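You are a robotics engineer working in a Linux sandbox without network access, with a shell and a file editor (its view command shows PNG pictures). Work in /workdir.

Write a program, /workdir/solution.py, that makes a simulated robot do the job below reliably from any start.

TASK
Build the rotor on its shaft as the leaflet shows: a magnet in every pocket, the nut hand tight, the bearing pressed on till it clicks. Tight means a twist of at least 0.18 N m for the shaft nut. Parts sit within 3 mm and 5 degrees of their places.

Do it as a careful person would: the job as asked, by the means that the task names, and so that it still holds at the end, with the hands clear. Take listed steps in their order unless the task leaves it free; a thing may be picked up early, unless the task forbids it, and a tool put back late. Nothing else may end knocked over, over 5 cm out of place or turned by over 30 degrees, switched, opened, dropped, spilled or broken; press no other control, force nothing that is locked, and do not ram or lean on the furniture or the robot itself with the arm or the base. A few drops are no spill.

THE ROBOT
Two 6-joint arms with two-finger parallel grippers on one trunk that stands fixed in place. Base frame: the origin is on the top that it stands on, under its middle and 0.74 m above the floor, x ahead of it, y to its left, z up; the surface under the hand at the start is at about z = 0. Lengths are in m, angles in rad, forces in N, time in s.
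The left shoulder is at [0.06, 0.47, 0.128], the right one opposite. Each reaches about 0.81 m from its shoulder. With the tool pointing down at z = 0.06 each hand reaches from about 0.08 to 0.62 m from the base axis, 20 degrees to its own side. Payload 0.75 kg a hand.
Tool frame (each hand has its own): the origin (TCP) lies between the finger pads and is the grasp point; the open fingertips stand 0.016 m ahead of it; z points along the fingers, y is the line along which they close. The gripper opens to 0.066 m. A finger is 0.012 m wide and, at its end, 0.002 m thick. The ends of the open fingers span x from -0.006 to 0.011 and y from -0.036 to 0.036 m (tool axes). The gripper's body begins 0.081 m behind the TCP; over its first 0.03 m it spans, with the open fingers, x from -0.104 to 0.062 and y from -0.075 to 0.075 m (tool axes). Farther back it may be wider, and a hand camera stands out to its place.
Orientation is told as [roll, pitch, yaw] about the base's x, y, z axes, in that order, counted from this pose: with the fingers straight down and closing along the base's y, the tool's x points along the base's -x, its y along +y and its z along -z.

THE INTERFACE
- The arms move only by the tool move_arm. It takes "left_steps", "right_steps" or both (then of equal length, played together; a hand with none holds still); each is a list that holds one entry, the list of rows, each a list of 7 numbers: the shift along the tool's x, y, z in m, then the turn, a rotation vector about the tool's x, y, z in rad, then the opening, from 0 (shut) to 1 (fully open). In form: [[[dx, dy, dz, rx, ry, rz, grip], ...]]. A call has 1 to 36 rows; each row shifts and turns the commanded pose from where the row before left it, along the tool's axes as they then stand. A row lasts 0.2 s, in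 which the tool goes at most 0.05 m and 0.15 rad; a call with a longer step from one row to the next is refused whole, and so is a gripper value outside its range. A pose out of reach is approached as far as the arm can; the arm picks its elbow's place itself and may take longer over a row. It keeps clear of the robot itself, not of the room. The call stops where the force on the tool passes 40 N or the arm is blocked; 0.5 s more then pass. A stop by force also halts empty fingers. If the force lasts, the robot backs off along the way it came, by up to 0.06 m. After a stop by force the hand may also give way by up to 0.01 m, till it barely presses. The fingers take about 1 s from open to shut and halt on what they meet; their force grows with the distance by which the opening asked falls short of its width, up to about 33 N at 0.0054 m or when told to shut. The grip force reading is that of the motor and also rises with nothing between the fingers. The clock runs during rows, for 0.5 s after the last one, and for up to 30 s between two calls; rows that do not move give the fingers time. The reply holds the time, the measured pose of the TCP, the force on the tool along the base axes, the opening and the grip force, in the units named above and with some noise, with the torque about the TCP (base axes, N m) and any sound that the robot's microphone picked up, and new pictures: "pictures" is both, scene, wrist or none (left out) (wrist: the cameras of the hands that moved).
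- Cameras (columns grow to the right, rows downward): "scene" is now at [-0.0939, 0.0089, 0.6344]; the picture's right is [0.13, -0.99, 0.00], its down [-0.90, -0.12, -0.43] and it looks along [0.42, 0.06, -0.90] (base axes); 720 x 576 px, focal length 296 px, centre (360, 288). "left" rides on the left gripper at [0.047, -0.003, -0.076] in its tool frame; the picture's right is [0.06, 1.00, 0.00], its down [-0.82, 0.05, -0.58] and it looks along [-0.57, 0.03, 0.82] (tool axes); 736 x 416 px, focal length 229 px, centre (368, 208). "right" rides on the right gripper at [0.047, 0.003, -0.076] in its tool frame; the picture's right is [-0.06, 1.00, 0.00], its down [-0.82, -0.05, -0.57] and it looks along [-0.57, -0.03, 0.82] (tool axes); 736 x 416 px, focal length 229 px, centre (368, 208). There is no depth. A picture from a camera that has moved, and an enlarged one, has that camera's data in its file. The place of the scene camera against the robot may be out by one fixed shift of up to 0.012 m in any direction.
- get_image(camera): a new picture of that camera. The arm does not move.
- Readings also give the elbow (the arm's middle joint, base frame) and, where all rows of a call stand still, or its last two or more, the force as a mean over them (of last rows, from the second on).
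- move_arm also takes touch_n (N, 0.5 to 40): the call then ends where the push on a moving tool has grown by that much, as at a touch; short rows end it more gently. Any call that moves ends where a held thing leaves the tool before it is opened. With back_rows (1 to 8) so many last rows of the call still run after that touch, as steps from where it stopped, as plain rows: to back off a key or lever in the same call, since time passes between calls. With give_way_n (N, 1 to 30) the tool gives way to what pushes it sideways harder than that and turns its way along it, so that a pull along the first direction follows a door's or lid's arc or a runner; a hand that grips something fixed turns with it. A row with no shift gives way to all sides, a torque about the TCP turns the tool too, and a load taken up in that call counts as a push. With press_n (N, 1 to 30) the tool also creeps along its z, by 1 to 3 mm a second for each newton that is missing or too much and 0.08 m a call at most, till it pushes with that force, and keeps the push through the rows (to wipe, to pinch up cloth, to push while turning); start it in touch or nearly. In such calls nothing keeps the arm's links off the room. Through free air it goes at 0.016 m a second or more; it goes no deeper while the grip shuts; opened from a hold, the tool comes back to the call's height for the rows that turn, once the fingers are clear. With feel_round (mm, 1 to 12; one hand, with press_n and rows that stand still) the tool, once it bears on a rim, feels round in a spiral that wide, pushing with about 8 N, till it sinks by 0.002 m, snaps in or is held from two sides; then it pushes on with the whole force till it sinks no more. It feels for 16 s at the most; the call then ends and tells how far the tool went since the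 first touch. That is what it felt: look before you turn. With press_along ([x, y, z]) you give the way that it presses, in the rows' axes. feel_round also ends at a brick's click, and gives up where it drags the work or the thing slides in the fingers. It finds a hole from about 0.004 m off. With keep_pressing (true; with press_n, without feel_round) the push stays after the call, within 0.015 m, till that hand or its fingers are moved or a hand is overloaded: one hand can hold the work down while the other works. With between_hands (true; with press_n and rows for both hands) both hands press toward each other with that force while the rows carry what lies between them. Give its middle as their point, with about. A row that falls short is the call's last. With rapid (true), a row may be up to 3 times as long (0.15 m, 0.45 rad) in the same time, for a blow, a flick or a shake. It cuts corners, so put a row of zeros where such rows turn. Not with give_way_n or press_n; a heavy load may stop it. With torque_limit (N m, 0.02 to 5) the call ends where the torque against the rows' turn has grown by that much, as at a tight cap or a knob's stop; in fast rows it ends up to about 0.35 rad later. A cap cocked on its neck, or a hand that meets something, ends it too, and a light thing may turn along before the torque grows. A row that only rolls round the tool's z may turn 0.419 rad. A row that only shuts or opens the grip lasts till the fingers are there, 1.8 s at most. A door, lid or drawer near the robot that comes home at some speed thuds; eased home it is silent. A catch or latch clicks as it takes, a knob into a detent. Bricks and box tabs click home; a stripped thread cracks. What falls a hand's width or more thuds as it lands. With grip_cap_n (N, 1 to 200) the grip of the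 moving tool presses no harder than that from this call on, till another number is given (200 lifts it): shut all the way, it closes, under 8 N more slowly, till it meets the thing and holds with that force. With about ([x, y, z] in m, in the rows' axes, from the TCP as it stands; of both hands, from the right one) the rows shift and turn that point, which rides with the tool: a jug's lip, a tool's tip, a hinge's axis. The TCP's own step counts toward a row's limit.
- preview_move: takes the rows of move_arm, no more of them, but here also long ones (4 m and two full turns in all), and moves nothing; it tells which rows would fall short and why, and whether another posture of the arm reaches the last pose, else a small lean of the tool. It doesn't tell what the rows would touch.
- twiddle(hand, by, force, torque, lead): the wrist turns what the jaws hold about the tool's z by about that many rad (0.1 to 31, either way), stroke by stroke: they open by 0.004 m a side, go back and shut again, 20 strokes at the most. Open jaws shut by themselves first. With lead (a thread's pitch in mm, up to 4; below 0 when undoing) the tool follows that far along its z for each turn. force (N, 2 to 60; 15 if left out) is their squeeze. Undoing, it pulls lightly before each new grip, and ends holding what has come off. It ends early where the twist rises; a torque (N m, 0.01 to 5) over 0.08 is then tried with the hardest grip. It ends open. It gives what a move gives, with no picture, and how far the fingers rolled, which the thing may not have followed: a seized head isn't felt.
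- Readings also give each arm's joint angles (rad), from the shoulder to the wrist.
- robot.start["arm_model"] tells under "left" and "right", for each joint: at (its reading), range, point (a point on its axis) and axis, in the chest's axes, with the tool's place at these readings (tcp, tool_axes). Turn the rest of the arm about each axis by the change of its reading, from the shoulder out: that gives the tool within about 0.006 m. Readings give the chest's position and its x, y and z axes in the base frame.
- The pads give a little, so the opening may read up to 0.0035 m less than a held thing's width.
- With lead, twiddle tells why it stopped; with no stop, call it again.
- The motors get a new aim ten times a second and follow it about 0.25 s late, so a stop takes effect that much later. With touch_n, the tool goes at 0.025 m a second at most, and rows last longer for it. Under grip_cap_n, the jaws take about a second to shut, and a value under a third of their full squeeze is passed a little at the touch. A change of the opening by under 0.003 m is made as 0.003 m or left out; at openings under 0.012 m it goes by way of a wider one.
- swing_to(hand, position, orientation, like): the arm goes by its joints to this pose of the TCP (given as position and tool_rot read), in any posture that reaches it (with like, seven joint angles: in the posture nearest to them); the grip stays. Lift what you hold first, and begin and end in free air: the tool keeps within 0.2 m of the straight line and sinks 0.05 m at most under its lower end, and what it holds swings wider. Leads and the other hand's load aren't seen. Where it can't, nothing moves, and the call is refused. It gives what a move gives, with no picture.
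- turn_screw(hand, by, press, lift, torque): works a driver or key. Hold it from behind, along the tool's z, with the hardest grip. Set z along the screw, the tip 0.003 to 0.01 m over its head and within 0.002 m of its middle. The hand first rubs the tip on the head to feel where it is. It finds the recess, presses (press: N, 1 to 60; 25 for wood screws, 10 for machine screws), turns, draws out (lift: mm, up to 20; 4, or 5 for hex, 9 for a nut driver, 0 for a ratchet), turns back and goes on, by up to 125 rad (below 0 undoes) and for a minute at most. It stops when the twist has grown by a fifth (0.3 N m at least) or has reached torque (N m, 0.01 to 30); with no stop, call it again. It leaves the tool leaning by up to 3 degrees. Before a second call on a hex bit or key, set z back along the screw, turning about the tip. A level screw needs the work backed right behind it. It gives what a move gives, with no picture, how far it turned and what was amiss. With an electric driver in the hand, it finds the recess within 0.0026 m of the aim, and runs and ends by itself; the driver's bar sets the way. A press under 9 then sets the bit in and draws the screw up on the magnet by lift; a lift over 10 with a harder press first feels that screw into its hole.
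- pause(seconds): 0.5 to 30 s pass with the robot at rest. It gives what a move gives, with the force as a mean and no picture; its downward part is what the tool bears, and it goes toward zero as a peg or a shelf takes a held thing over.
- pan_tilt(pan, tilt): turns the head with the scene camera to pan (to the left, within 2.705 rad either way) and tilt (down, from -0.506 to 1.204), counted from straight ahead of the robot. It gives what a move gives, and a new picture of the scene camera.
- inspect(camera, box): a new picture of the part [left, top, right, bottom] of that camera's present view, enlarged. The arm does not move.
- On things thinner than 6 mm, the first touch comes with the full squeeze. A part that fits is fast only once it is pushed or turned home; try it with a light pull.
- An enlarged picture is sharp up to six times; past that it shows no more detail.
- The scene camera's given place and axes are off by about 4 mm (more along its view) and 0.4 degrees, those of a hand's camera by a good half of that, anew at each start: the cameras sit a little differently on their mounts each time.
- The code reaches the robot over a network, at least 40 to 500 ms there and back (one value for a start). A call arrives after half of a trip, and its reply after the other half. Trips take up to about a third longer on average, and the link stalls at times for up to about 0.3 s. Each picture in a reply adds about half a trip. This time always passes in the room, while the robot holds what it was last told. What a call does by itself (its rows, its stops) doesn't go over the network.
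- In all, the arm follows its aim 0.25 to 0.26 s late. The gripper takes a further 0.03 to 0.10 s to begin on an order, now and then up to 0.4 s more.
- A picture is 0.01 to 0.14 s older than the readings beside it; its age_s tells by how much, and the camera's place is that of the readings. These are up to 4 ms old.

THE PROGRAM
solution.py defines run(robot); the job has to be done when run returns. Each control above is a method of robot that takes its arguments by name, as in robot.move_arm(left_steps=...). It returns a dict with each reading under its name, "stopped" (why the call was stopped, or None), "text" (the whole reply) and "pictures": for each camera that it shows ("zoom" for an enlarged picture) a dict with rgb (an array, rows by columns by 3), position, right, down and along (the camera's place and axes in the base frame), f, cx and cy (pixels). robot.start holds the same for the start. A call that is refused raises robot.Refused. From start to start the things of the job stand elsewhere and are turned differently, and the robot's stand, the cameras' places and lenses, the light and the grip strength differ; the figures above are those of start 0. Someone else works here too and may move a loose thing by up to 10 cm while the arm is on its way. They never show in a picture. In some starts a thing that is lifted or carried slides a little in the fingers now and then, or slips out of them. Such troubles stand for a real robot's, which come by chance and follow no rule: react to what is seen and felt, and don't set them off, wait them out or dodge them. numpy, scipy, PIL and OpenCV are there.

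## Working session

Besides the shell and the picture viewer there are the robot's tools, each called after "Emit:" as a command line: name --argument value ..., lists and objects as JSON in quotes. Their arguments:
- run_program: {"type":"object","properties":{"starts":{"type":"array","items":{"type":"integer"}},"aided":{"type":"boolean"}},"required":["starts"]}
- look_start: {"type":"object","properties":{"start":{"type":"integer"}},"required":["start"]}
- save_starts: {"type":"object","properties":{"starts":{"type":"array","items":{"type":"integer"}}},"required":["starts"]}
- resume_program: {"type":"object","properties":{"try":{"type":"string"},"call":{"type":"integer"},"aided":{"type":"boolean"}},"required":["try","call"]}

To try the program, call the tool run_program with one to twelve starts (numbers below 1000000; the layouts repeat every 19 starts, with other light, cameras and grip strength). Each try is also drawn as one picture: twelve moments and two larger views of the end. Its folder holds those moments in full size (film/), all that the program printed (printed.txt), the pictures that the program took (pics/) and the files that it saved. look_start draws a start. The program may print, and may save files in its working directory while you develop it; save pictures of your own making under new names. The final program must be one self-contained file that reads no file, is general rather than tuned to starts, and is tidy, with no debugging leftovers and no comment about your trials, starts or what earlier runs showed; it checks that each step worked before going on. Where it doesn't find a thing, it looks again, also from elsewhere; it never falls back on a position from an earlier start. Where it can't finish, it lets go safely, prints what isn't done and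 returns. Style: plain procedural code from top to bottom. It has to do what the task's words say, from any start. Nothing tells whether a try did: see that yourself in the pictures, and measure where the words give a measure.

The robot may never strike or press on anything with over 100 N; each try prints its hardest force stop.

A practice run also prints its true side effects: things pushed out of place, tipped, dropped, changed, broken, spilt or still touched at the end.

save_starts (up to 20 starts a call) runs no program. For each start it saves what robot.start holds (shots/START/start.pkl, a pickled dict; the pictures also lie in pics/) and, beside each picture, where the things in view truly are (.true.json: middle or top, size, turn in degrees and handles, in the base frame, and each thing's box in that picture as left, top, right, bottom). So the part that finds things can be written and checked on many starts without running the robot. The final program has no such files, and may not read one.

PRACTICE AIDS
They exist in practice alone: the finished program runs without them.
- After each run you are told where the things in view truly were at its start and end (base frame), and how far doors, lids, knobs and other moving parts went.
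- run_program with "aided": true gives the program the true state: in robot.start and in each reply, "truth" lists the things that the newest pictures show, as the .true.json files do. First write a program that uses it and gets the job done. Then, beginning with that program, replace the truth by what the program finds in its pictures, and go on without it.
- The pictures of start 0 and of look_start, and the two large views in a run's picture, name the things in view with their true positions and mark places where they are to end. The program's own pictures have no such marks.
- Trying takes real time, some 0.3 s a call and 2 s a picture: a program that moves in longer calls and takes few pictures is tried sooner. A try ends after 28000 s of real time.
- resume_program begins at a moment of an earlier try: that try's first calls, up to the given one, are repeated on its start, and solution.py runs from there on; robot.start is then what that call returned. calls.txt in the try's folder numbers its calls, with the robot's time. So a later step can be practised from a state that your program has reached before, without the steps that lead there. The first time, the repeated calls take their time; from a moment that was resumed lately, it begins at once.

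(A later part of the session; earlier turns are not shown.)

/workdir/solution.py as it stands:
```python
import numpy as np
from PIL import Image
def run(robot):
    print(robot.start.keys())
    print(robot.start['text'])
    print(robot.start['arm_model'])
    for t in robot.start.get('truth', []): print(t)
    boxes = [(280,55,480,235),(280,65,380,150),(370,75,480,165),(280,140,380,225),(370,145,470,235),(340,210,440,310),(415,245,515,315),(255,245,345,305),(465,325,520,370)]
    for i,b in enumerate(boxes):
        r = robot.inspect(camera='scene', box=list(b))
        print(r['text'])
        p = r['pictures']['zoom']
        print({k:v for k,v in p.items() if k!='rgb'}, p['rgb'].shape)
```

View /workdir/runs/002_start0/pics/001_zoom.png

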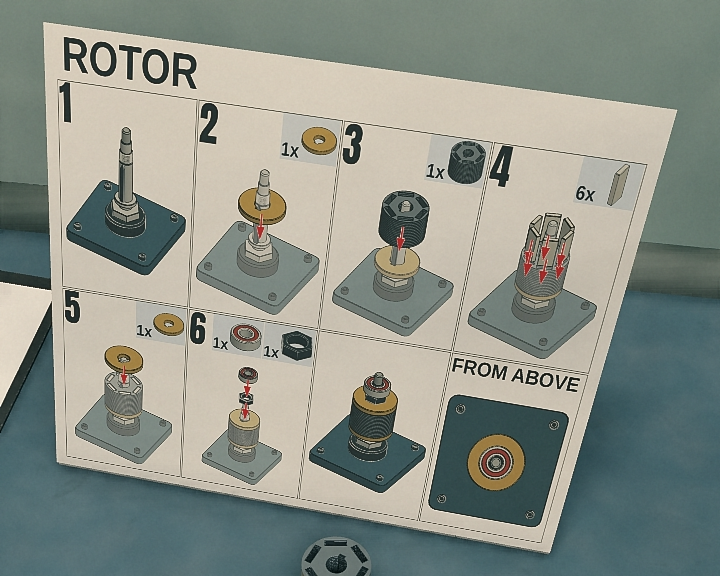

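View /workdir/runs/002_start0/pics/002_zoom.png

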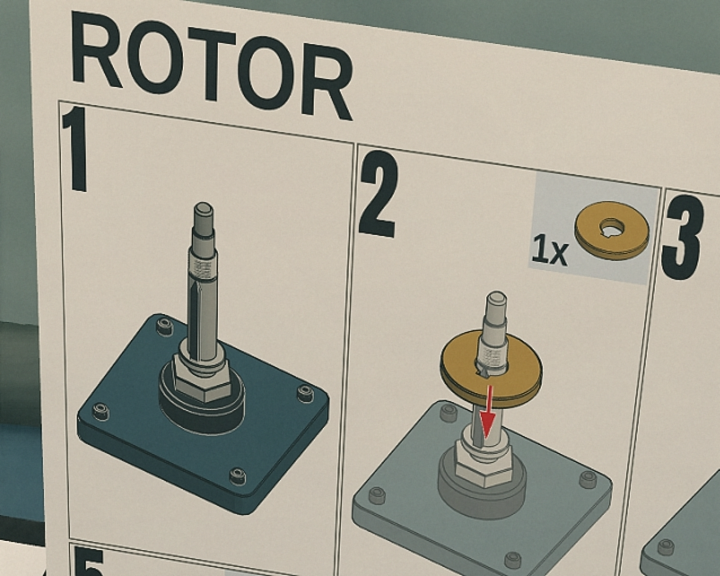

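View /workdir/runs/002_start0/pics/003_zoom.png

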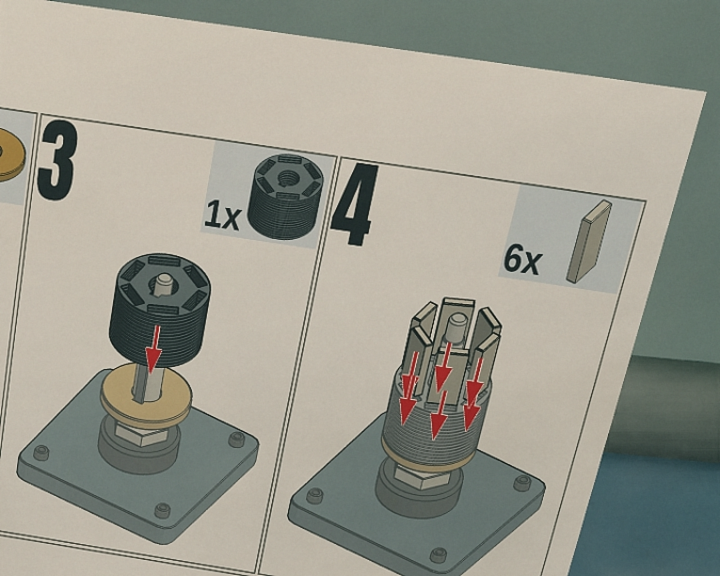

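View /workdir/runs/002_start0/pics/004_zoom.png

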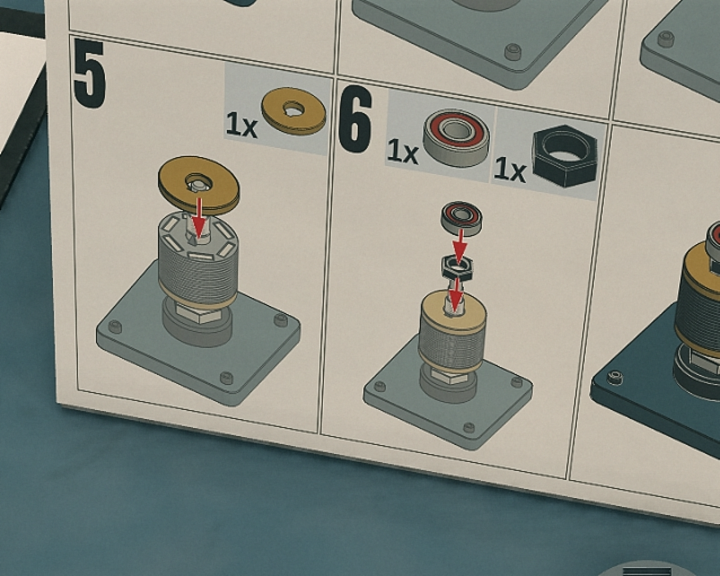

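View /workdir/runs/002_start0/pics/005_zoom.png

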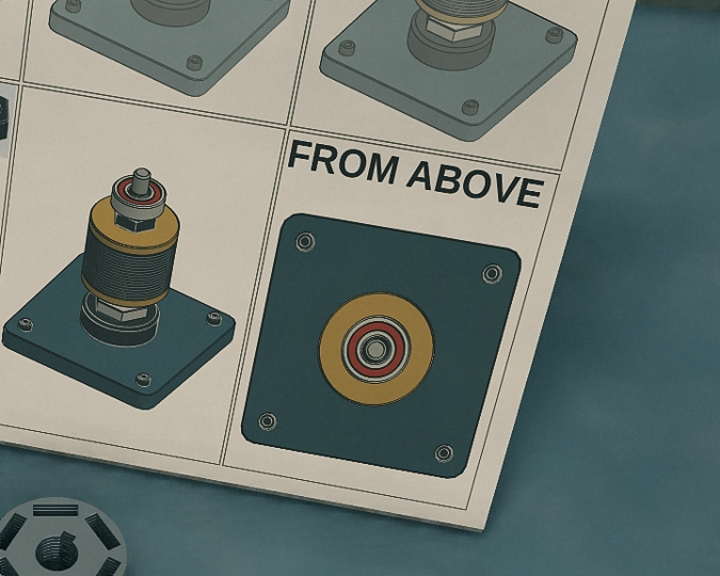

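View /workdir/runs/002_start0/pics/006_zoom.png

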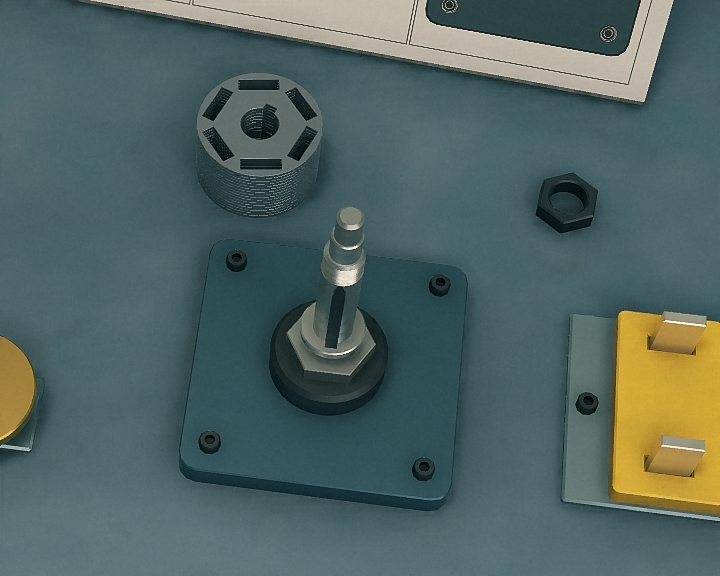

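View /workdir/runs/002_start0/pics/007_zoom.png

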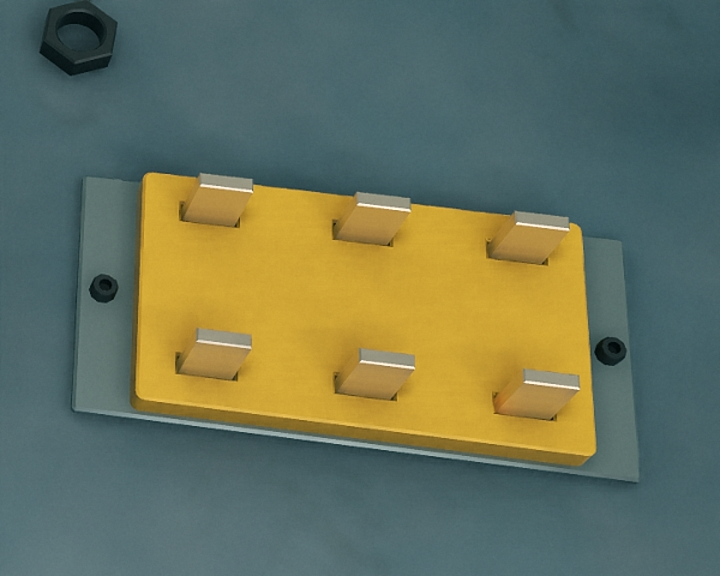

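View /workdir/runs/002_start0/pics/008_zoom.png

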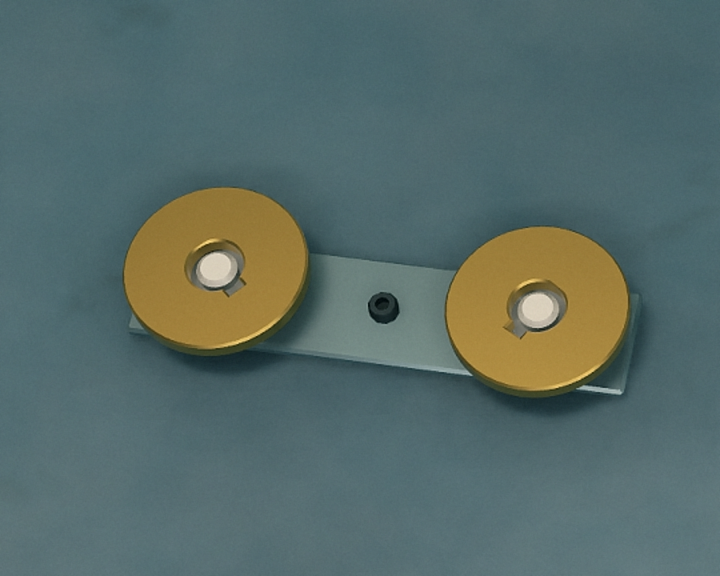

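View /workdir/runs/002_start0/film.png

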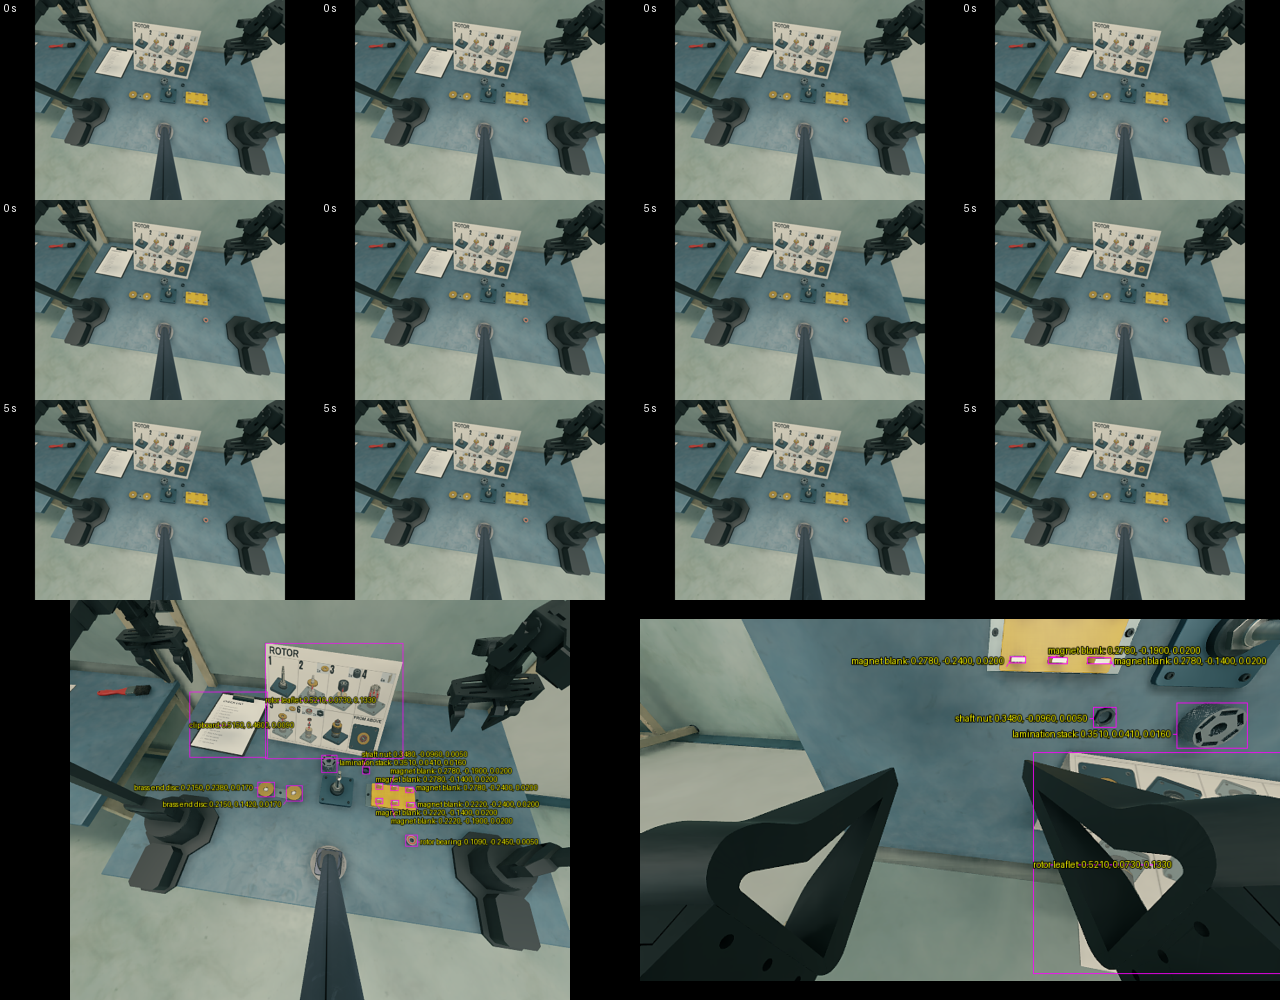

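```bash
cd /workdir; mkdir -p tmp; cat > tmp/ov.py <<'EOF'
import pickle, json, numpy as np
from PIL import Image
ims=[]
for s in range(19):
    d=pickle.load(open(f'shots/{s}/start.pkl','rb'))
    p=d['pictures']['scene']
    ims.append(p['rgb'])
    t=json.load(open(f'shots/{s}/pics/000_scene.true.json'))['things']
    print(s, 'L',d['left_position'],'R',d['right_position'],'cam',p['position'],p['f'],d['head pan, tilt'], d['pictures']['left']['f'], d['chest position'], d['arm_model']['left']['point'][0])
    print('   ', '; '.join(f"{x['name'][:8]} {x['centre'][:2]} {x['yaw']:.0f}" for x in t if 'magnet' not in x['name']))
    print('   ', '; '.join(f"{x['centre']} {x['yaw']:.0f}" for x in t if 'magnet' in x['name']), [x['size'] for x in t if x['name'] in('lamination stack','shaft nut','rotor bearing')])
for k in range(0,19,6):
    W=Image.new('RGB',(1620,900))
    for i,im in enumerate(ims[k:k+6]):
        W.paste(Image.fromarray(im).crop((90,30,630,480)),((i%3)*540,(i//3)*450))
    W.save(f'tmp/ov{k}.png')
EOF
python3 tmp/ov.py
```

```text
0 L [0.3965, 0.4708, 0.2706] R [0.3127, -0.2768, 0.2775] cam [-0.0939  0.0089  0.6344] 296.3 [0.134, 1.129] 229.4 [-0.0, -0.0, 0.1281] [0.06, 0.47, -0.048]
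    laminati [0.351, 0.041] 68; brass en [0.215, 0.142] -120; brass en [0.215, 0.238] -40; shaft nu [0.348, -0.096] 174; rotor be [0.109, -0.245] -10; clipboar [0.515, 0.46] -95; rotor le [0.521, 0.073] -95
    [0.222, -0.14, 0.02] -90; [0.222, -0.19, 0.02] -90; [0.222, -0.24, 0.02] -90; [0.278, -0.14, 0.02] -90; [0.278, -0.19, 0.02] -90; [0.278, -0.24, 0.02] -90 [[0.054, 0.054, 0.032], [0.028, 0.024, 0.009], [0.032, 0.032, 0.01]]
1 L [0.3967, 0.4714, 0.2713] R [0.3176, -0.2711, 0.2772] cam [-0.1006 -0.0125  0.6299] 275.9 [-0.208, 1.201] 229.4 [0.0001, 0.0001, 0.1279] [0.06, 0.47, -0.048]
    laminati [0.375, -0.094] 15; brass en [0.215, 0.142] -120; brass en [0.215, 0.238] -40; shaft nu [0.375, 0.137] -79; rotor be [0.061, -0.094] 24; clipboar [0.515, 0.46] -95; rotor le [0.525, -0.009] -89
    [0.222, -0.14, 0.02] -90; [0.222, -0.19, 0.02] -90; [0.222, -0.24, 0.02] -90; [0.278, -0.14, 0.02] -90; [0.278, -0.19, 0.02] -90; [0.278, -0.24, 0.02] -90 [[0.054, 0.054, 0.032], [0.028, 0.024, 0.009], [0.032, 0.032, 0.01]]
2 L [0.3233, 0.3677, 0.2775] R [0.2867, -0.0334, 0.278] cam [-0.1001  0.0098  0.6299] 373.1 [0.162, 1.201] 229.4 [0.0, -0.0002, 0.1281] [0.06, 0.47, -0.048]
    laminati [0.249, 0.264] 140; brass en [0.114, 0.24] -127; brass en [0.115, 0.338] -40; shaft nu [0.107, -0.213] -80; rotor be [0.255, 0.038] -30; rotor le [0.43, 0.022] -92; clipboar [0.415, 0.56] -95
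    [0.122, -0.04, 0.02] -90; [0.122, -0.09, 0.02] -90; [0.122, -0.14, 0.02] -90; [0.178, -0.04, 0.02] -90; [0.178, -0.09, 0.02] -90; [0.178, -0.14, 0.02] -90 [[0.054, 0.054, 0.032], [0.028, 0.024, 0.009], [0.032, 0.032, 0.01]]
3 L [0.2805, 0.0689, 0.2754] R [0.26, -0.1248, 0.3051] cam [-8.960e-02  1.000e-04  6.374e-01] 268.3 [0.002, 1.084] 229.4 [0.0001, 0.0002, 0.1281] [0.06, 0.47, -0.048]
    laminati [0.286, 0.175] -36; brass en [0.165, 0.142] -120; brass en [0.167, 0.238] -44; shaft nu [0.36, -0.293] -162; rotor be [0.319, 0.057] -38; rotor le [0.513, -0.037] -87
    [0.172, -0.14, 0.02] -90; [0.172, -0.19, 0.02] -90; [0.172, -0.24, 0.02] -90; [0.228, -0.14, 0.02] -90; [0.228, -0.19, 0.02] -90; [0.228, -0.24, 0.02] -90 [[0.054, 0.054, 0.032], [0.028, 0.024, 0.009], [0.032, 0.032, 0.01]]
4 L [0.3003, 0.4697, 0.3177] R [0.3519, -0.3769, 0.3223] cam [-0.0993 -0.0034  0.6299] 303.4 [-0.058, 1.199] 229.4 [-0.0001, 0.0001, 0.128] [0.06, 0.47, -0.048]
    laminati [0.266, 0.173] -23; brass en [0.115, 0.092] -120; brass en [0.114, 0.186] -31; shaft nu [0.005, -0.171] 32; rotor be [0.21, -0.387] -22; rotor le [0.405, -0.131] -82; clipboar [0.415, 0.41] -95
    [0.122, -0.19, 0.02] -90; [0.122, -0.24, 0.02] -90; [0.122, -0.29, 0.02] -90; [0.178, -0.19, 0.02] -90; [0.178, -0.24, 0.02] -90; [0.178, -0.29, 0.02] -90 [[0.054, 0.054, 0.032], [0.028, 0.024, 0.009], [0.032, 0.032, 0.01]]
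5 L [0.2812, 0.0633, 0.2755] R [0.3083, -0.1718, 0.277] cam [-0.0798  0.0112  0.6482] 289.5 [0.138, 0.942] 229.4 [0.0001, 0.0001, 0.1281] [0.06, 0.47, -0.048]
    laminati [0.314, 0.156] -104; brass en [0.215, 0.142] -120; brass en [0.215, 0.238] -40; shaft nu [0.377, -0.166] -46; rotor be [0.111, -0.039] -93; rotor le [0.539, -0.092] -91
    [0.222, -0.14, 0.02] -90; [0.222, -0.19, 0.02] -90; [0.222, -0.24, 0.02] -90; [0.278, -0.14, 0.02] -90; [0.278, -0.19, 0.02] -90; [0.278, -0.24, 0.02] -90 [[0.054, 0.054, 0.032], [0.028, 0.024, 0.009], [0.032, 0.032, 0.01]]
6 L [0.3183, 0.1525, 0.2764] R [0.2791, -0.0736, 0.2756] cam [-0.0938  0.0081  0.6343] 270.3 [0.122, 1.129] 229.4 [-0.0001, -0.0001, 0.1281] [0.06, 0.47, -0.048]
    laminati [0.322, 0.294] 86; brass en [0.215, 0.192] -120; brass en [0.215, 0.288] -40; shaft nu [0.169, 0.038] -69; rotor be [0.092, -0.017] 52; rotor le [0.513, -0.041] -101
    [0.222, -0.09, 0.02] -90; [0.222, -0.14, 0.02] -90; [0.222, -0.19, 0.02] -90; [0.278, -0.09, 0.02] -90; [0.278, -0.14, 0.02] -90; [0.278, -0.19, 0.02] -90 [[0.054, 0.054, 0.032], [0.028, 0.024, 0.009], [0.032, 0.032, 0.01]]
7 L [0.3233, 0.1418, 0.2761] R [0.3233, -0.1423, 0.2755] cam [-0.09    0.0145  0.6385] 320.9 [0.204, 1.07] 229.4 [-0.0, 0.0002, 0.1278] [0.06, 0.47, -0.048]
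    laminati [0.298, 0.124] 42; brass en [0.164, 0.194] -117; brass en [0.167, 0.287] -42; shaft nu [0.302, -0.104] -170; rotor be [0.089, -0.001] 179; rotor le [0.486, 0.044] -91
    [0.172, -0.09, 0.02] -90; [0.172, -0.14, 0.02] -90; [0.172, -0.19, 0.02] -90; [0.228, -0.09, 0.02] -90; [0.228, -0.14, 0.02] -90; [0.228, -0.19, 0.02] -90 [[0.054, 0.054, 0.032], [0.028, 0.024, 0.009], [0.032, 0.032, 0.01]]
8 L [0.3004, 0.4701, 0.3246] R [0.2937, -0.2976, 0.352] cam [-0.0916  0.0056  0.6359] 369.7 [0.08, 1.105] 229.4 [0.0001, -0.0001, 0.128] [0.06, 0.47, -0.048]
    laminati [0.316, 0.062] 76; brass en [0.165, 0.092] -120; brass en [0.165, 0.188] -40; shaft nu [0.282, -0.114] -85; rotor be [0.28, -0.017] 103; rotor le [0.477, -0.124] -88; clipboar [0.465, 0.41] -95
    [0.172, -0.19, 0.02] -90; [0.172, -0.24, 0.02] -90; [0.172, -0.29, 0.02] -90; [0.228, -0.19, 0.02] -90; [0.228, -0.24, 0.02] -90; [0.228, -0.29, 0.02] -90 [[0.054, 0.054, 0.032], [0.028, 0.024, 0.009], [0.032, 0.032, 0.01]]
9 L [0.2863, 0.0368, 0.2752] R [0.3156, -0.274, 0.2773] cam [-8.920e-02  1.000e-04  6.378e-01] 323.0 [0.002, 1.079] 229.4 [0.0001, -0.0, 0.128] [0.06, 0.47, -0.048]
    laminati [0.207, 0.169] 51; brass en [0.115, 0.092] -120; brass en [0.115, 0.188] -40; shaft nu [0.259, -0.305] -159; rotor be [0.217, 0.019] 178; rotor le [0.412, -0.137] -83
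    [0.122, -0.19, 0.02] -90; [0.122, -0.24, 0.02] -90; [0.122, -0.29, 0.02] -90; [0.178, -0.19, 0.02] -90; [0.178, -0.24, 0.02] -90; [0.178, -0.29, 0.02] -90 [[0.054, 0.054, 0.032], [0.028, 0.024, 0.009], [0.032, 0.032, 0.01]]
10 L [0.3969, 0.4704, 0.2714] R [0.3491, -0.3965, 0.2773] cam [-0.1027 -0.02    0.6298] 324.0 [-0.335, 1.201] 229.4 [0.0001, -0.0, 0.1281] [0.06, 0.47, -0.048]
    laminati [0.217, 0.071] -43; brass en [0.115, 0.092] -120; brass en [0.115, 0.188] -40; shaft nu [0.232, -0.106] 83; rotor be [0.063, -0.128] 157; clipboar [0.415, 0.41] -95; rotor le [0.464, -0.009] -93
    [0.122, -0.19, 0.02] -90; [0.122, -0.24, 0.02] -90; [0.122, -0.29, 0.02] -90; [0.178, -0.19, 0.02] -90; [0.178, -0.24, 0.02] -90; [0.178, -0.29, 0.02] -90 [[0.054, 0.054, 0.032], [0.028, 0.024, 0.009], [0.032, 0.032, 0.01]]
11 L [0.2786, 0.0735, 0.275] R [0.2869, -0.2066, 0.277] cam [-0.0971 -0.0135  0.6325] 275.7 [-0.211, 1.157] 229.4 [0.0002, 0.0001, 0.1279] [0.06, 0.47, -0.048]
    laminati [0.322, 0.173] 25; brass en [0.213, 0.141] -123; brass en [0.215, 0.238] -40; shaft nu [0.412, -0.149] 109; rotor be [0.058, -0.182] 168; rotor le [0.558, 0.004] -89
    [0.222, -0.14, 0.02] -90; [0.222, -0.19, 0.02] -90; [0.222, -0.24, 0.02] -90; [0.278, -0.14, 0.02] -90; [0.278, -0.19, 0.02] -90; [0.278, -0.24, 0.02] -90 [[0.054, 0.054, 0.032], [0.028, 0.024, 0.009], [0.032, 0.032, 0.01]]
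12 L [0.3965, 0.4701, 0.2717] R [0.3764, -0.4011, 0.2772] cam [-0.0998  0.0082  0.6298] 296.8 [0.134, 1.201] 229.4 [-0.0, 0.0, 0.1281] [0.06, 0.47, -0.048]
    laminati [0.173, 0.155] -168; brass en [0.065, 0.142] -120; brass en [0.065, 0.24] -40; shaft nu [0.002, 0.114] 83; rotor be [0.241, -0.244] -166; clipboar [0.365, 0.46] -95
    [0.072, -0.14, 0.02] -90; [0.072, -0.19, 0.02] -90; [0.072, -0.24, 0.02] -90; [0.128, -0.14, 0.02] -90; [0.128, -0.19, 0.02] -90; [0.128, -0.24, 0.02] -90 [[0.054, 0.054, 0.032], [0.028, 0.024, 0.009], [0.032, 0.032, 0.01]]
13 L [0.3967, 0.4707, 0.3002] R [0.3184, -0.4579, 0.3061] cam [-0.1007 -0.0132  0.6298] 284.7 [-0.218, 1.201] 229.4 [-0.0, -0.0001, 0.128] [0.06, 0.47, -0.048]
    laminati [0.206, 0.055] 51; brass en [0.065, 0.092] -120; brass en [0.065, 0.188] -40; shaft nu [0.211, -0.283] -143; rotor be [0.228, -0.351] -149; clipboar [0.365, 0.41] -95
    [0.072, -0.19, 0.02] -90; [0.072, -0.24, 0.02] -90; [0.072, -0.29, 0.02] -90; [0.128, -0.19, 0.02] -90; [0.128, -0.24, 0.02] -90; [0.128, -0.29, 0.02] -90 [[0.054, 0.054, 0.032], [0.028, 0.024, 0.009], [0.032, 0.032, 0.01]]
14 L [0.3964, 0.4696, 0.2728] R [0.287, -0.4258, 0.278] cam [-0.0994 -0.0019  0.6299] 312.8 [-0.031, 1.201] 229.4 [-0.0, 0.0001, 0.1279] [0.06, 0.47, -0.048]
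    laminati [0.274, 0.128] -19; brass en [0.165, 0.092] -120; brass en [0.165, 0.188] -40; shaft nu [0.14, 0.022] -144; rotor be [0.335, -0.379] -127; clipboar [0.465, 0.41] -95; rotor le [0.452, -0.073] -95
    [0.172, -0.19, 0.02] -90; [0.172, -0.24, 0.02] -90; [0.172, -0.29, 0.02] -90; [0.228, -0.19, 0.02] -90; [0.228, -0.24, 0.02] -90; [0.228, -0.29, 0.02] -90 [[0.054, 0.054, 0.032], [0.028, 0.024, 0.009], [0.032, 0.032, 0.01]]
15 L [0.285, 0.0431, 0.2751] R [0.3088, -0.2825, 0.328] cam [-0.088   0.0055  0.6391] 297.6 [0.075, 1.061] 229.4 [0.0001, 0.0002, 0.1279] [0.06, 0.47, -0.048]
    laminati [0.357, 0.018] 147; brass en [0.215, 0.142] -120; brass en [0.215, 0.238] -40; shaft nu [0.368, -0.286] 49; rotor be [0.119, -0.108] 40; rotor le [0.535, 0.067] -95
    [0.222, -0.14, 0.02] -90; [0.222, -0.19, 0.02] -90; [0.222, -0.24, 0.02] -90; [0.278, -0.14, 0.02] -90; [0.278, -0.19, 0.02] -90; [0.278, -0.24, 0.02] -90 [[0.054, 0.054, 0.032], [0.028, 0.024, 0.009], [0.032, 0.032, 0.01]]
16 L [0.3963, 0.4704, 0.2714] R [0.3285, -0.2981, 0.2774] cam [-0.1     0.0095  0.6298] 317.2 [0.159, 1.201] 229.4 [-0.0, 0.0001, 0.128] [0.06, 0.47, -0.048]
    laminati [0.018, 0.264] 97; brass en [0.114, 0.144] -116; brass en [0.115, 0.238] -40; shaft nu [0.206, 0.067] 176; rotor be [0.247, -0.266] 11; clipboar [0.415, 0.46] -95; rotor le [0.458, 0.041] -103
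    [0.122, -0.14, 0.02] -90; [0.122, -0.19, 0.02] -90; [0.122, -0.24, 0.02] -90; [0.178, -0.14, 0.02] -90; [0.178, -0.19, 0.02] -90; [0.178, -0.24, 0.02] -90 [[0.054, 0.054, 0.032], [0.028, 0.024, 0.009], [0.032, 0.032, 0.01]]
17 L [0.3327, 0.118, 0.2758] R [0.3198, -0.1488, 0.2764] cam [-0.0994 -0.0025  0.6299] 366.1 [-0.04, 1.201] 229.4 [0.0002, 0.0002, 0.1281] [0.06, 0.47, -0.048]
    laminati [0.283, 0.265] 147; brass en [0.165, 0.142] -120; brass en [0.165, 0.238] -40; shaft nu [0.272, 0.032] 125; rotor be [0.019, -0.109] -141; rotor le [0.449, -0.125] -97
    [0.172, -0.14, 0.02] -90; [0.172, -0.19, 0.02] -90; [0.172, -0.24, 0.02] -90; [0.228, -0.14, 0.02] -90; [0.228, -0.19, 0.02] -90; [0.228, -0.24, 0.02] -90 [[0.054, 0.054, 0.032], [0.028, 0.024, 0.009], [0.032, 0.032, 0.01]]
18 L [0.3968, 0.4698, 0.2722] R [0.3108, -0.2794, 0.2775] cam [-0.0998  0.0074  0.6298] 349.8 [0.122, 1.201] 229.4 [-0.0001, -0.0001, 0.128] [0.06, 0.47, -0.048]
    laminati [0.262, 0.049] 82; brass en [0.117, 0.142] -106; brass en [0.115, 0.238] -40; shaft nu [-0.024, -0.243] -52; rotor be [0.277, -0.251] 83; clipboar [0.415, 0.46] -95; rotor le [0.472, 0.019] -100
    [0.122, -0.14, 0.02] -90; [0.122, -0.19, 0.02] -90; [0.122, -0.24, 0.02] -90; [0.178, -0.14, 0.02] -90; [0.178, -0.19, 0.02] -90; [0.178, -0.24, 0.02] -90 [[0.054, 0.054, 0.032], [0.028, 0.024, 0.009], [0.032, 0.032, 0.01]]
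```

View /workdir/tmp/ov0.png

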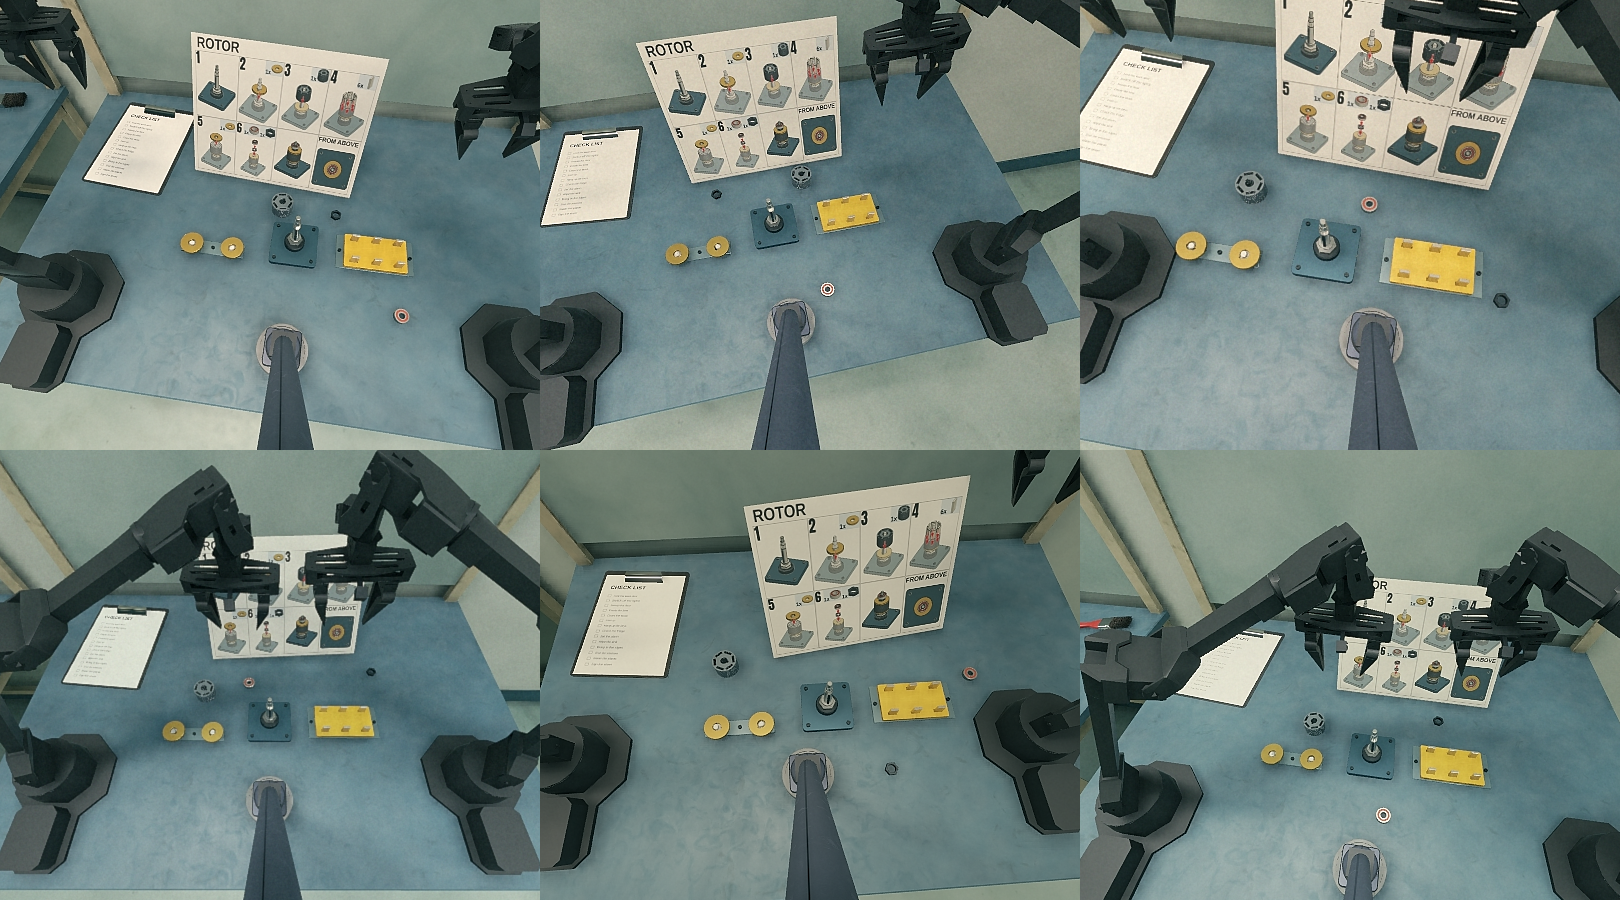

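View /workdir/tmp/ov6.png

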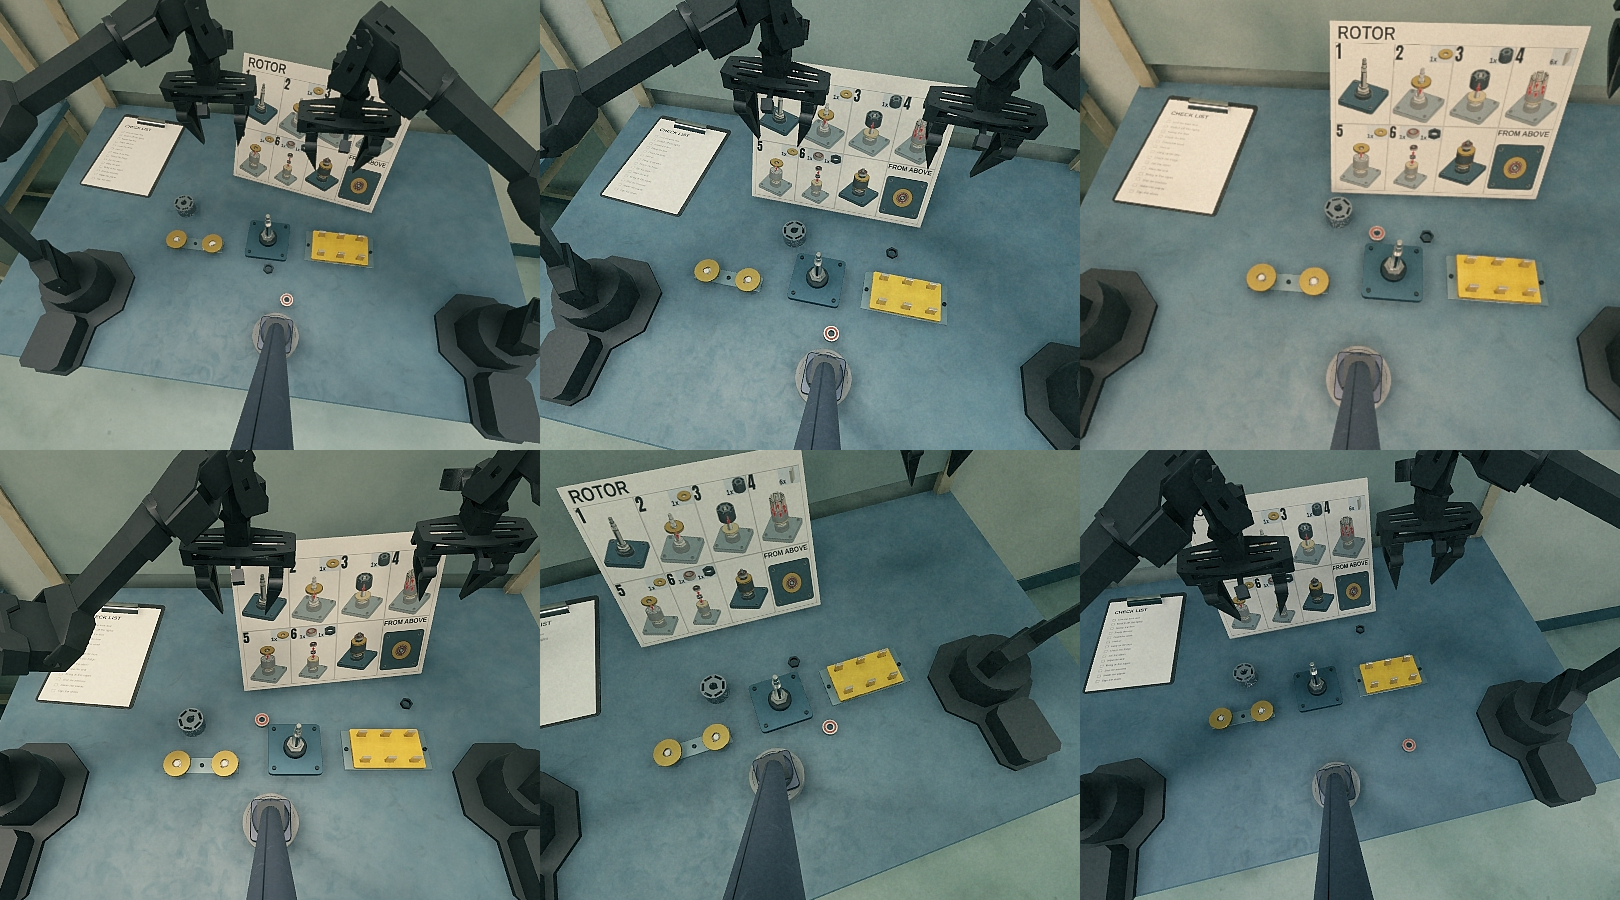

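View /workdir/tmp/ov12.png

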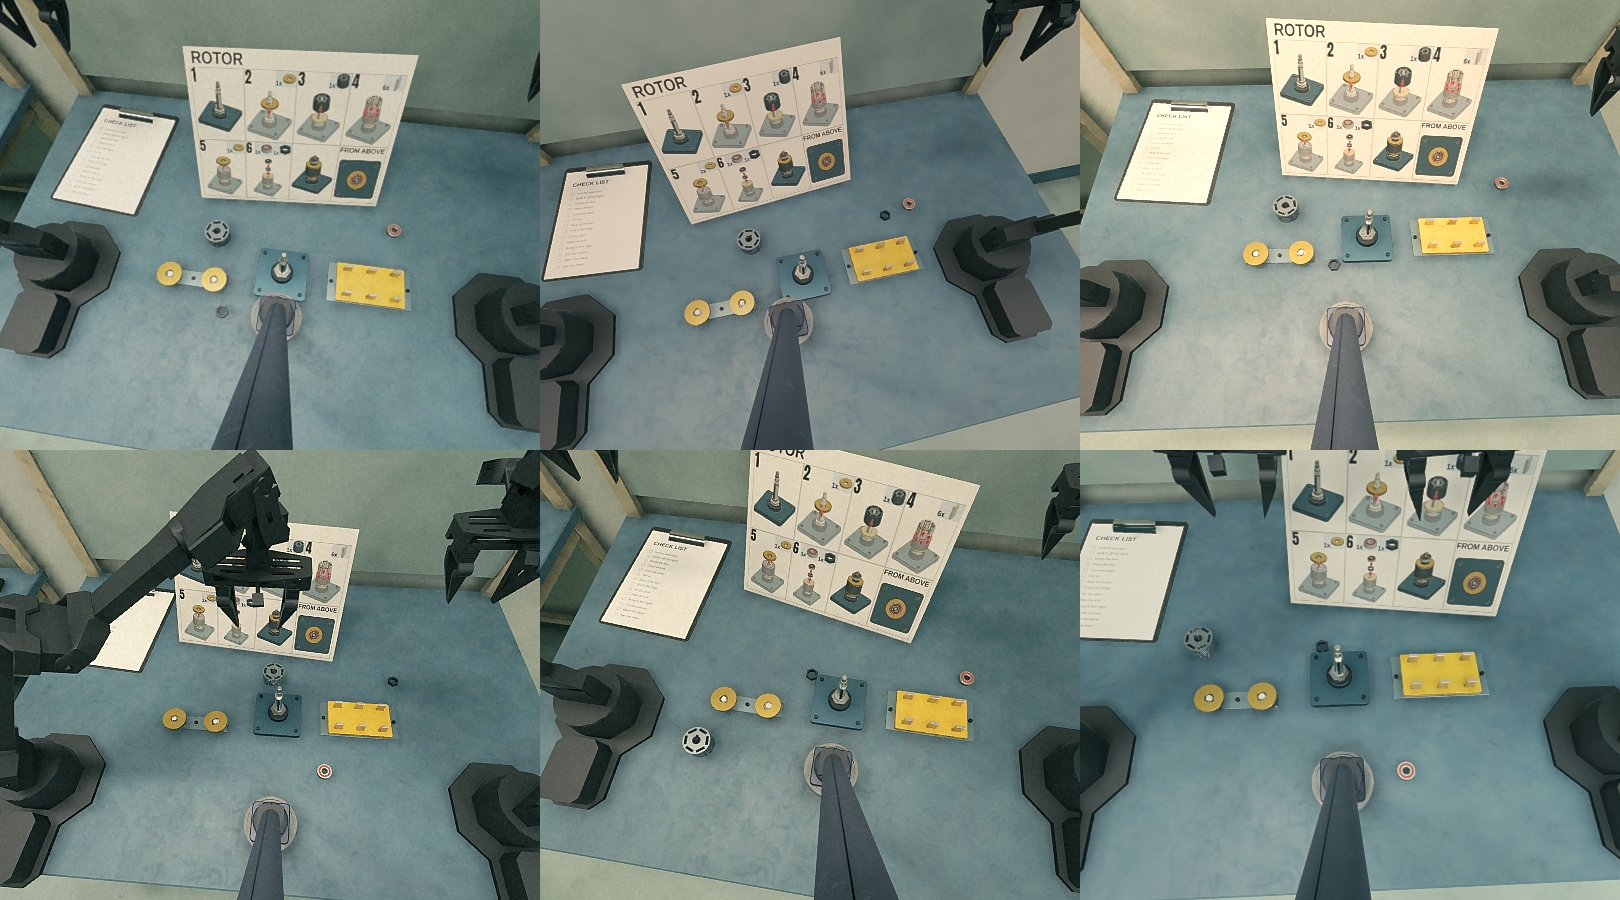

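```bash
cd /workdir; cat > tmp/cam.py <<'EOF'
import json, numpy as np
from PIL import Image
def load(path):
    d=json.load(open(path+'.json'))
    for k in ('position','right','down','along'): d[k]=np.array(d[k])
    d['rgb']=np.array(Image.open(path+'.png').convert('RGB'))
    return d
def ray(p,u,v):
    d=p['along']+p['right']*(u-p['cx'])/p['f']+p['down']*(v-p['cy'])/p['f']
    return d
def onz(p,u,v,z):
    d=ray(p,u,v); return p['position']+d*(z-p['position'][2])/d[2]
def proj(p,X):
    d=np.asarray(X)-p['position']
    z=d@p['along']
    return np.stack([p['cx']+p['f']*(d@p['right'])/z,p['cy']+p['f']*(d@p['down'])/z],-1)
EOF
cat > tmp/a.py <<'EOF'
import sys; sys.path.insert(0,'tmp')
from cam import *
p=load('runs/002_start0/pics/006_zoom')
for uv in [(236,258),(440,283),(209,440),(424,467)]: print(onz(p,*uv,0.017))
print('stack',onz(p,260,124,0.032)); print('nut',onz(p,567,197,0.009))
for z in (0.1,0.11,0.12,0.13,0.14): print(z,onz(p,350,216,z))
p=load('runs/002_start0/pics/008_zoom')
print(onz(p,216,265,0.02),onz(p,537,308,0.02))
EOF
python3 tmp/a.py
```

```text
[0.28658635 0.03984966 0.017     ]
[ 0.28595642 -0.04642837  0.017     ]
[0.20050152 0.04012572 0.017     ]
[ 0.20021083 -0.04623368  0.017     ]
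stack [0.34536824 0.03712859 0.032     ]
nut [ 0.34175194 -0.09884628  0.009     ]
0.1 [ 0.25914511 -0.00390364  0.1       ]
0.11 [ 0.25253873 -0.00366405  0.11      ]
0.12 [ 0.24593235 -0.00342446  0.12      ]
0.13 [ 0.23932597 -0.00318487  0.13      ]
0.14 [ 0.23271958 -0.00294528  0.14      ]
[0.2100471  0.23545801 0.02      ] [0.20877173 0.13922434 0.02      ]
```

```bash
cd /workdir; mkdir -p dev; cat > dev/base0.py <<'EOF'
import pickle
import numpy as np
from scipy.spatial.transform import Rotation as Rot
np.set_printoptions(precision=4, suppress=True, linewidth=200)
R0=np.diag([-1.,1,-1])
def rpy(r): return Rot.from_euler('xyz',r).as_matrix()@R0
def torpy(R): return Rot.from_matrix(R@R0).as_euler('xyz')
S={}
LOG=[]
def init(robot):
    S['robot']=robot; S['last']=robot.start
    for h in('left','right'):
        S[h]=dict(p=np.array(robot.start[h+'_position']),R=rpy(robot.start[h+'_tool_rot']),g=1.0)
def note(r,tag=''):
    S['last']=r
    LOG.append((tag,{k:v for k,v in r.items() if k!='pictures'},{c:{k:v for k,v in p.items() if k!='rgb'} for c,p in r.get('pictures',{}).items()}))
def save():
    pickle.dump(LOG,open('log.pkl','wb'))
def rows_to(h,p,R,g=None,v=0.03,w=0.12,n=None):
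    c=S[h]; g=c['g'] if g is None else g
    rv=Rot.from_matrix(c['R'].T@R).as_rotvec()
    d=np.asarray(p)-c['p']
    if n is None: n=max(1,int(np.ceil(max(np.linalg.norm(d)/v,np.linalg.norm(rv)/w))))
    rows=[];Rc=c['R']
    for i in range(n):
        rows.append([*map(float,Rc.T@d/n),*map(float,rv/n),float(g)])
        Rc=Rc@Rot.from_rotvec(rv/n).as_matrix()
    c['p']=np.array(p,float);c['R']=R;c['g']=g
    return rows
def show(h,r,tag=''):
    c=S[h]
    print(f"{tag} t={r['time_s']:.1f} cmd",c['p'],'err mm',((np.array(r[h+'_position'])-c['p'])*1000).round(1),'rot deg',np.degrees(Rot.from_matrix(rpy(r[h+'_tool_rot'])@c['R'].T).as_rotvec()).round(2),'F',r[h+'_wrist_force'],'T',r[h+'_ft_torque'],'gap',r[h+'_finger_gap'],r[h+'_gripper_force'],r['stopped'])
def go(h,p,R=None,g=None,v=0.03,w=0.12,n=None,wait=0,tag='',**kw):
    R=S[h]['R'] if R is None else R
    rows=rows_to(h,p,R,g,v,w,n)
    rows+=[[0,0,0,0,0,0,S[h]['g']]]*wait
    for i in range(0,len(rows),36):
        r=S['robot'].move_arm(**{h+'_steps':[rows[i:i+36]]},**kw)
    note(r,tag); show(h,r,tag)
    return r
def pic(cam,tag=''):
    r=S['robot'].get_image(camera=cam); note(r,tag); return r['pictures'][cam]
def zoom(cam,box,tag=''):
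    r=S['robot'].inspect(camera=cam,box=[int(b) for b in box]); note(r,tag); return r['pictures']['zoom']
def proj(p,X):
    d=np.asarray(X)-p['position']
    z=d@p['along']
    return np.stack([p['cx']+p['f']*(d@p['right'])/z,p['cy']+p['f']*(d@p['down'])/z],-1)
EOF
cat > dev/e1.py <<'EOF'
def run(robot):
    init(robot)
    h='right'
    r=go(h,[0.29,0,0.20],rpy([0,0,0]),tag='a'); print(r['text'])
    pic(h)
    for i in range(3):
        r=robot.pause(seconds=1); show(h,r,'pause')
    print(r['text'])
    for d in ([1,0,0],[0,1,0],[0,0,1]):
        for s in (1,-1,1):
            for i in range(6):
                go(h,S[h]['p']+np.array(d)*0.001*s,tag=f'{d}{s}')
    for yaw in (0,0.8,1.57,2.4):
        go(h,[0.25,0,0.155],rpy([0,0,yaw]),tag=f'yaw{yaw}')
        p=pic(h)
        c=proj(p,[0.25,0,0.08])
        zoom(h,[c[0]-110,max(0,c[1]-62),c[0]+110,max(0,c[1]-62)+124])
        pic('scene')
    go(h,[0.25,0,0.2],rpy([0,0,0]))
    go(h,[0.25,0,0.2],rpy([0,0,0]),g=0,wait=3)
    pic(h)
    save()
EOF
cat dev/base0.py dev/e1.py > solution.py
```

```text
(no output)
```

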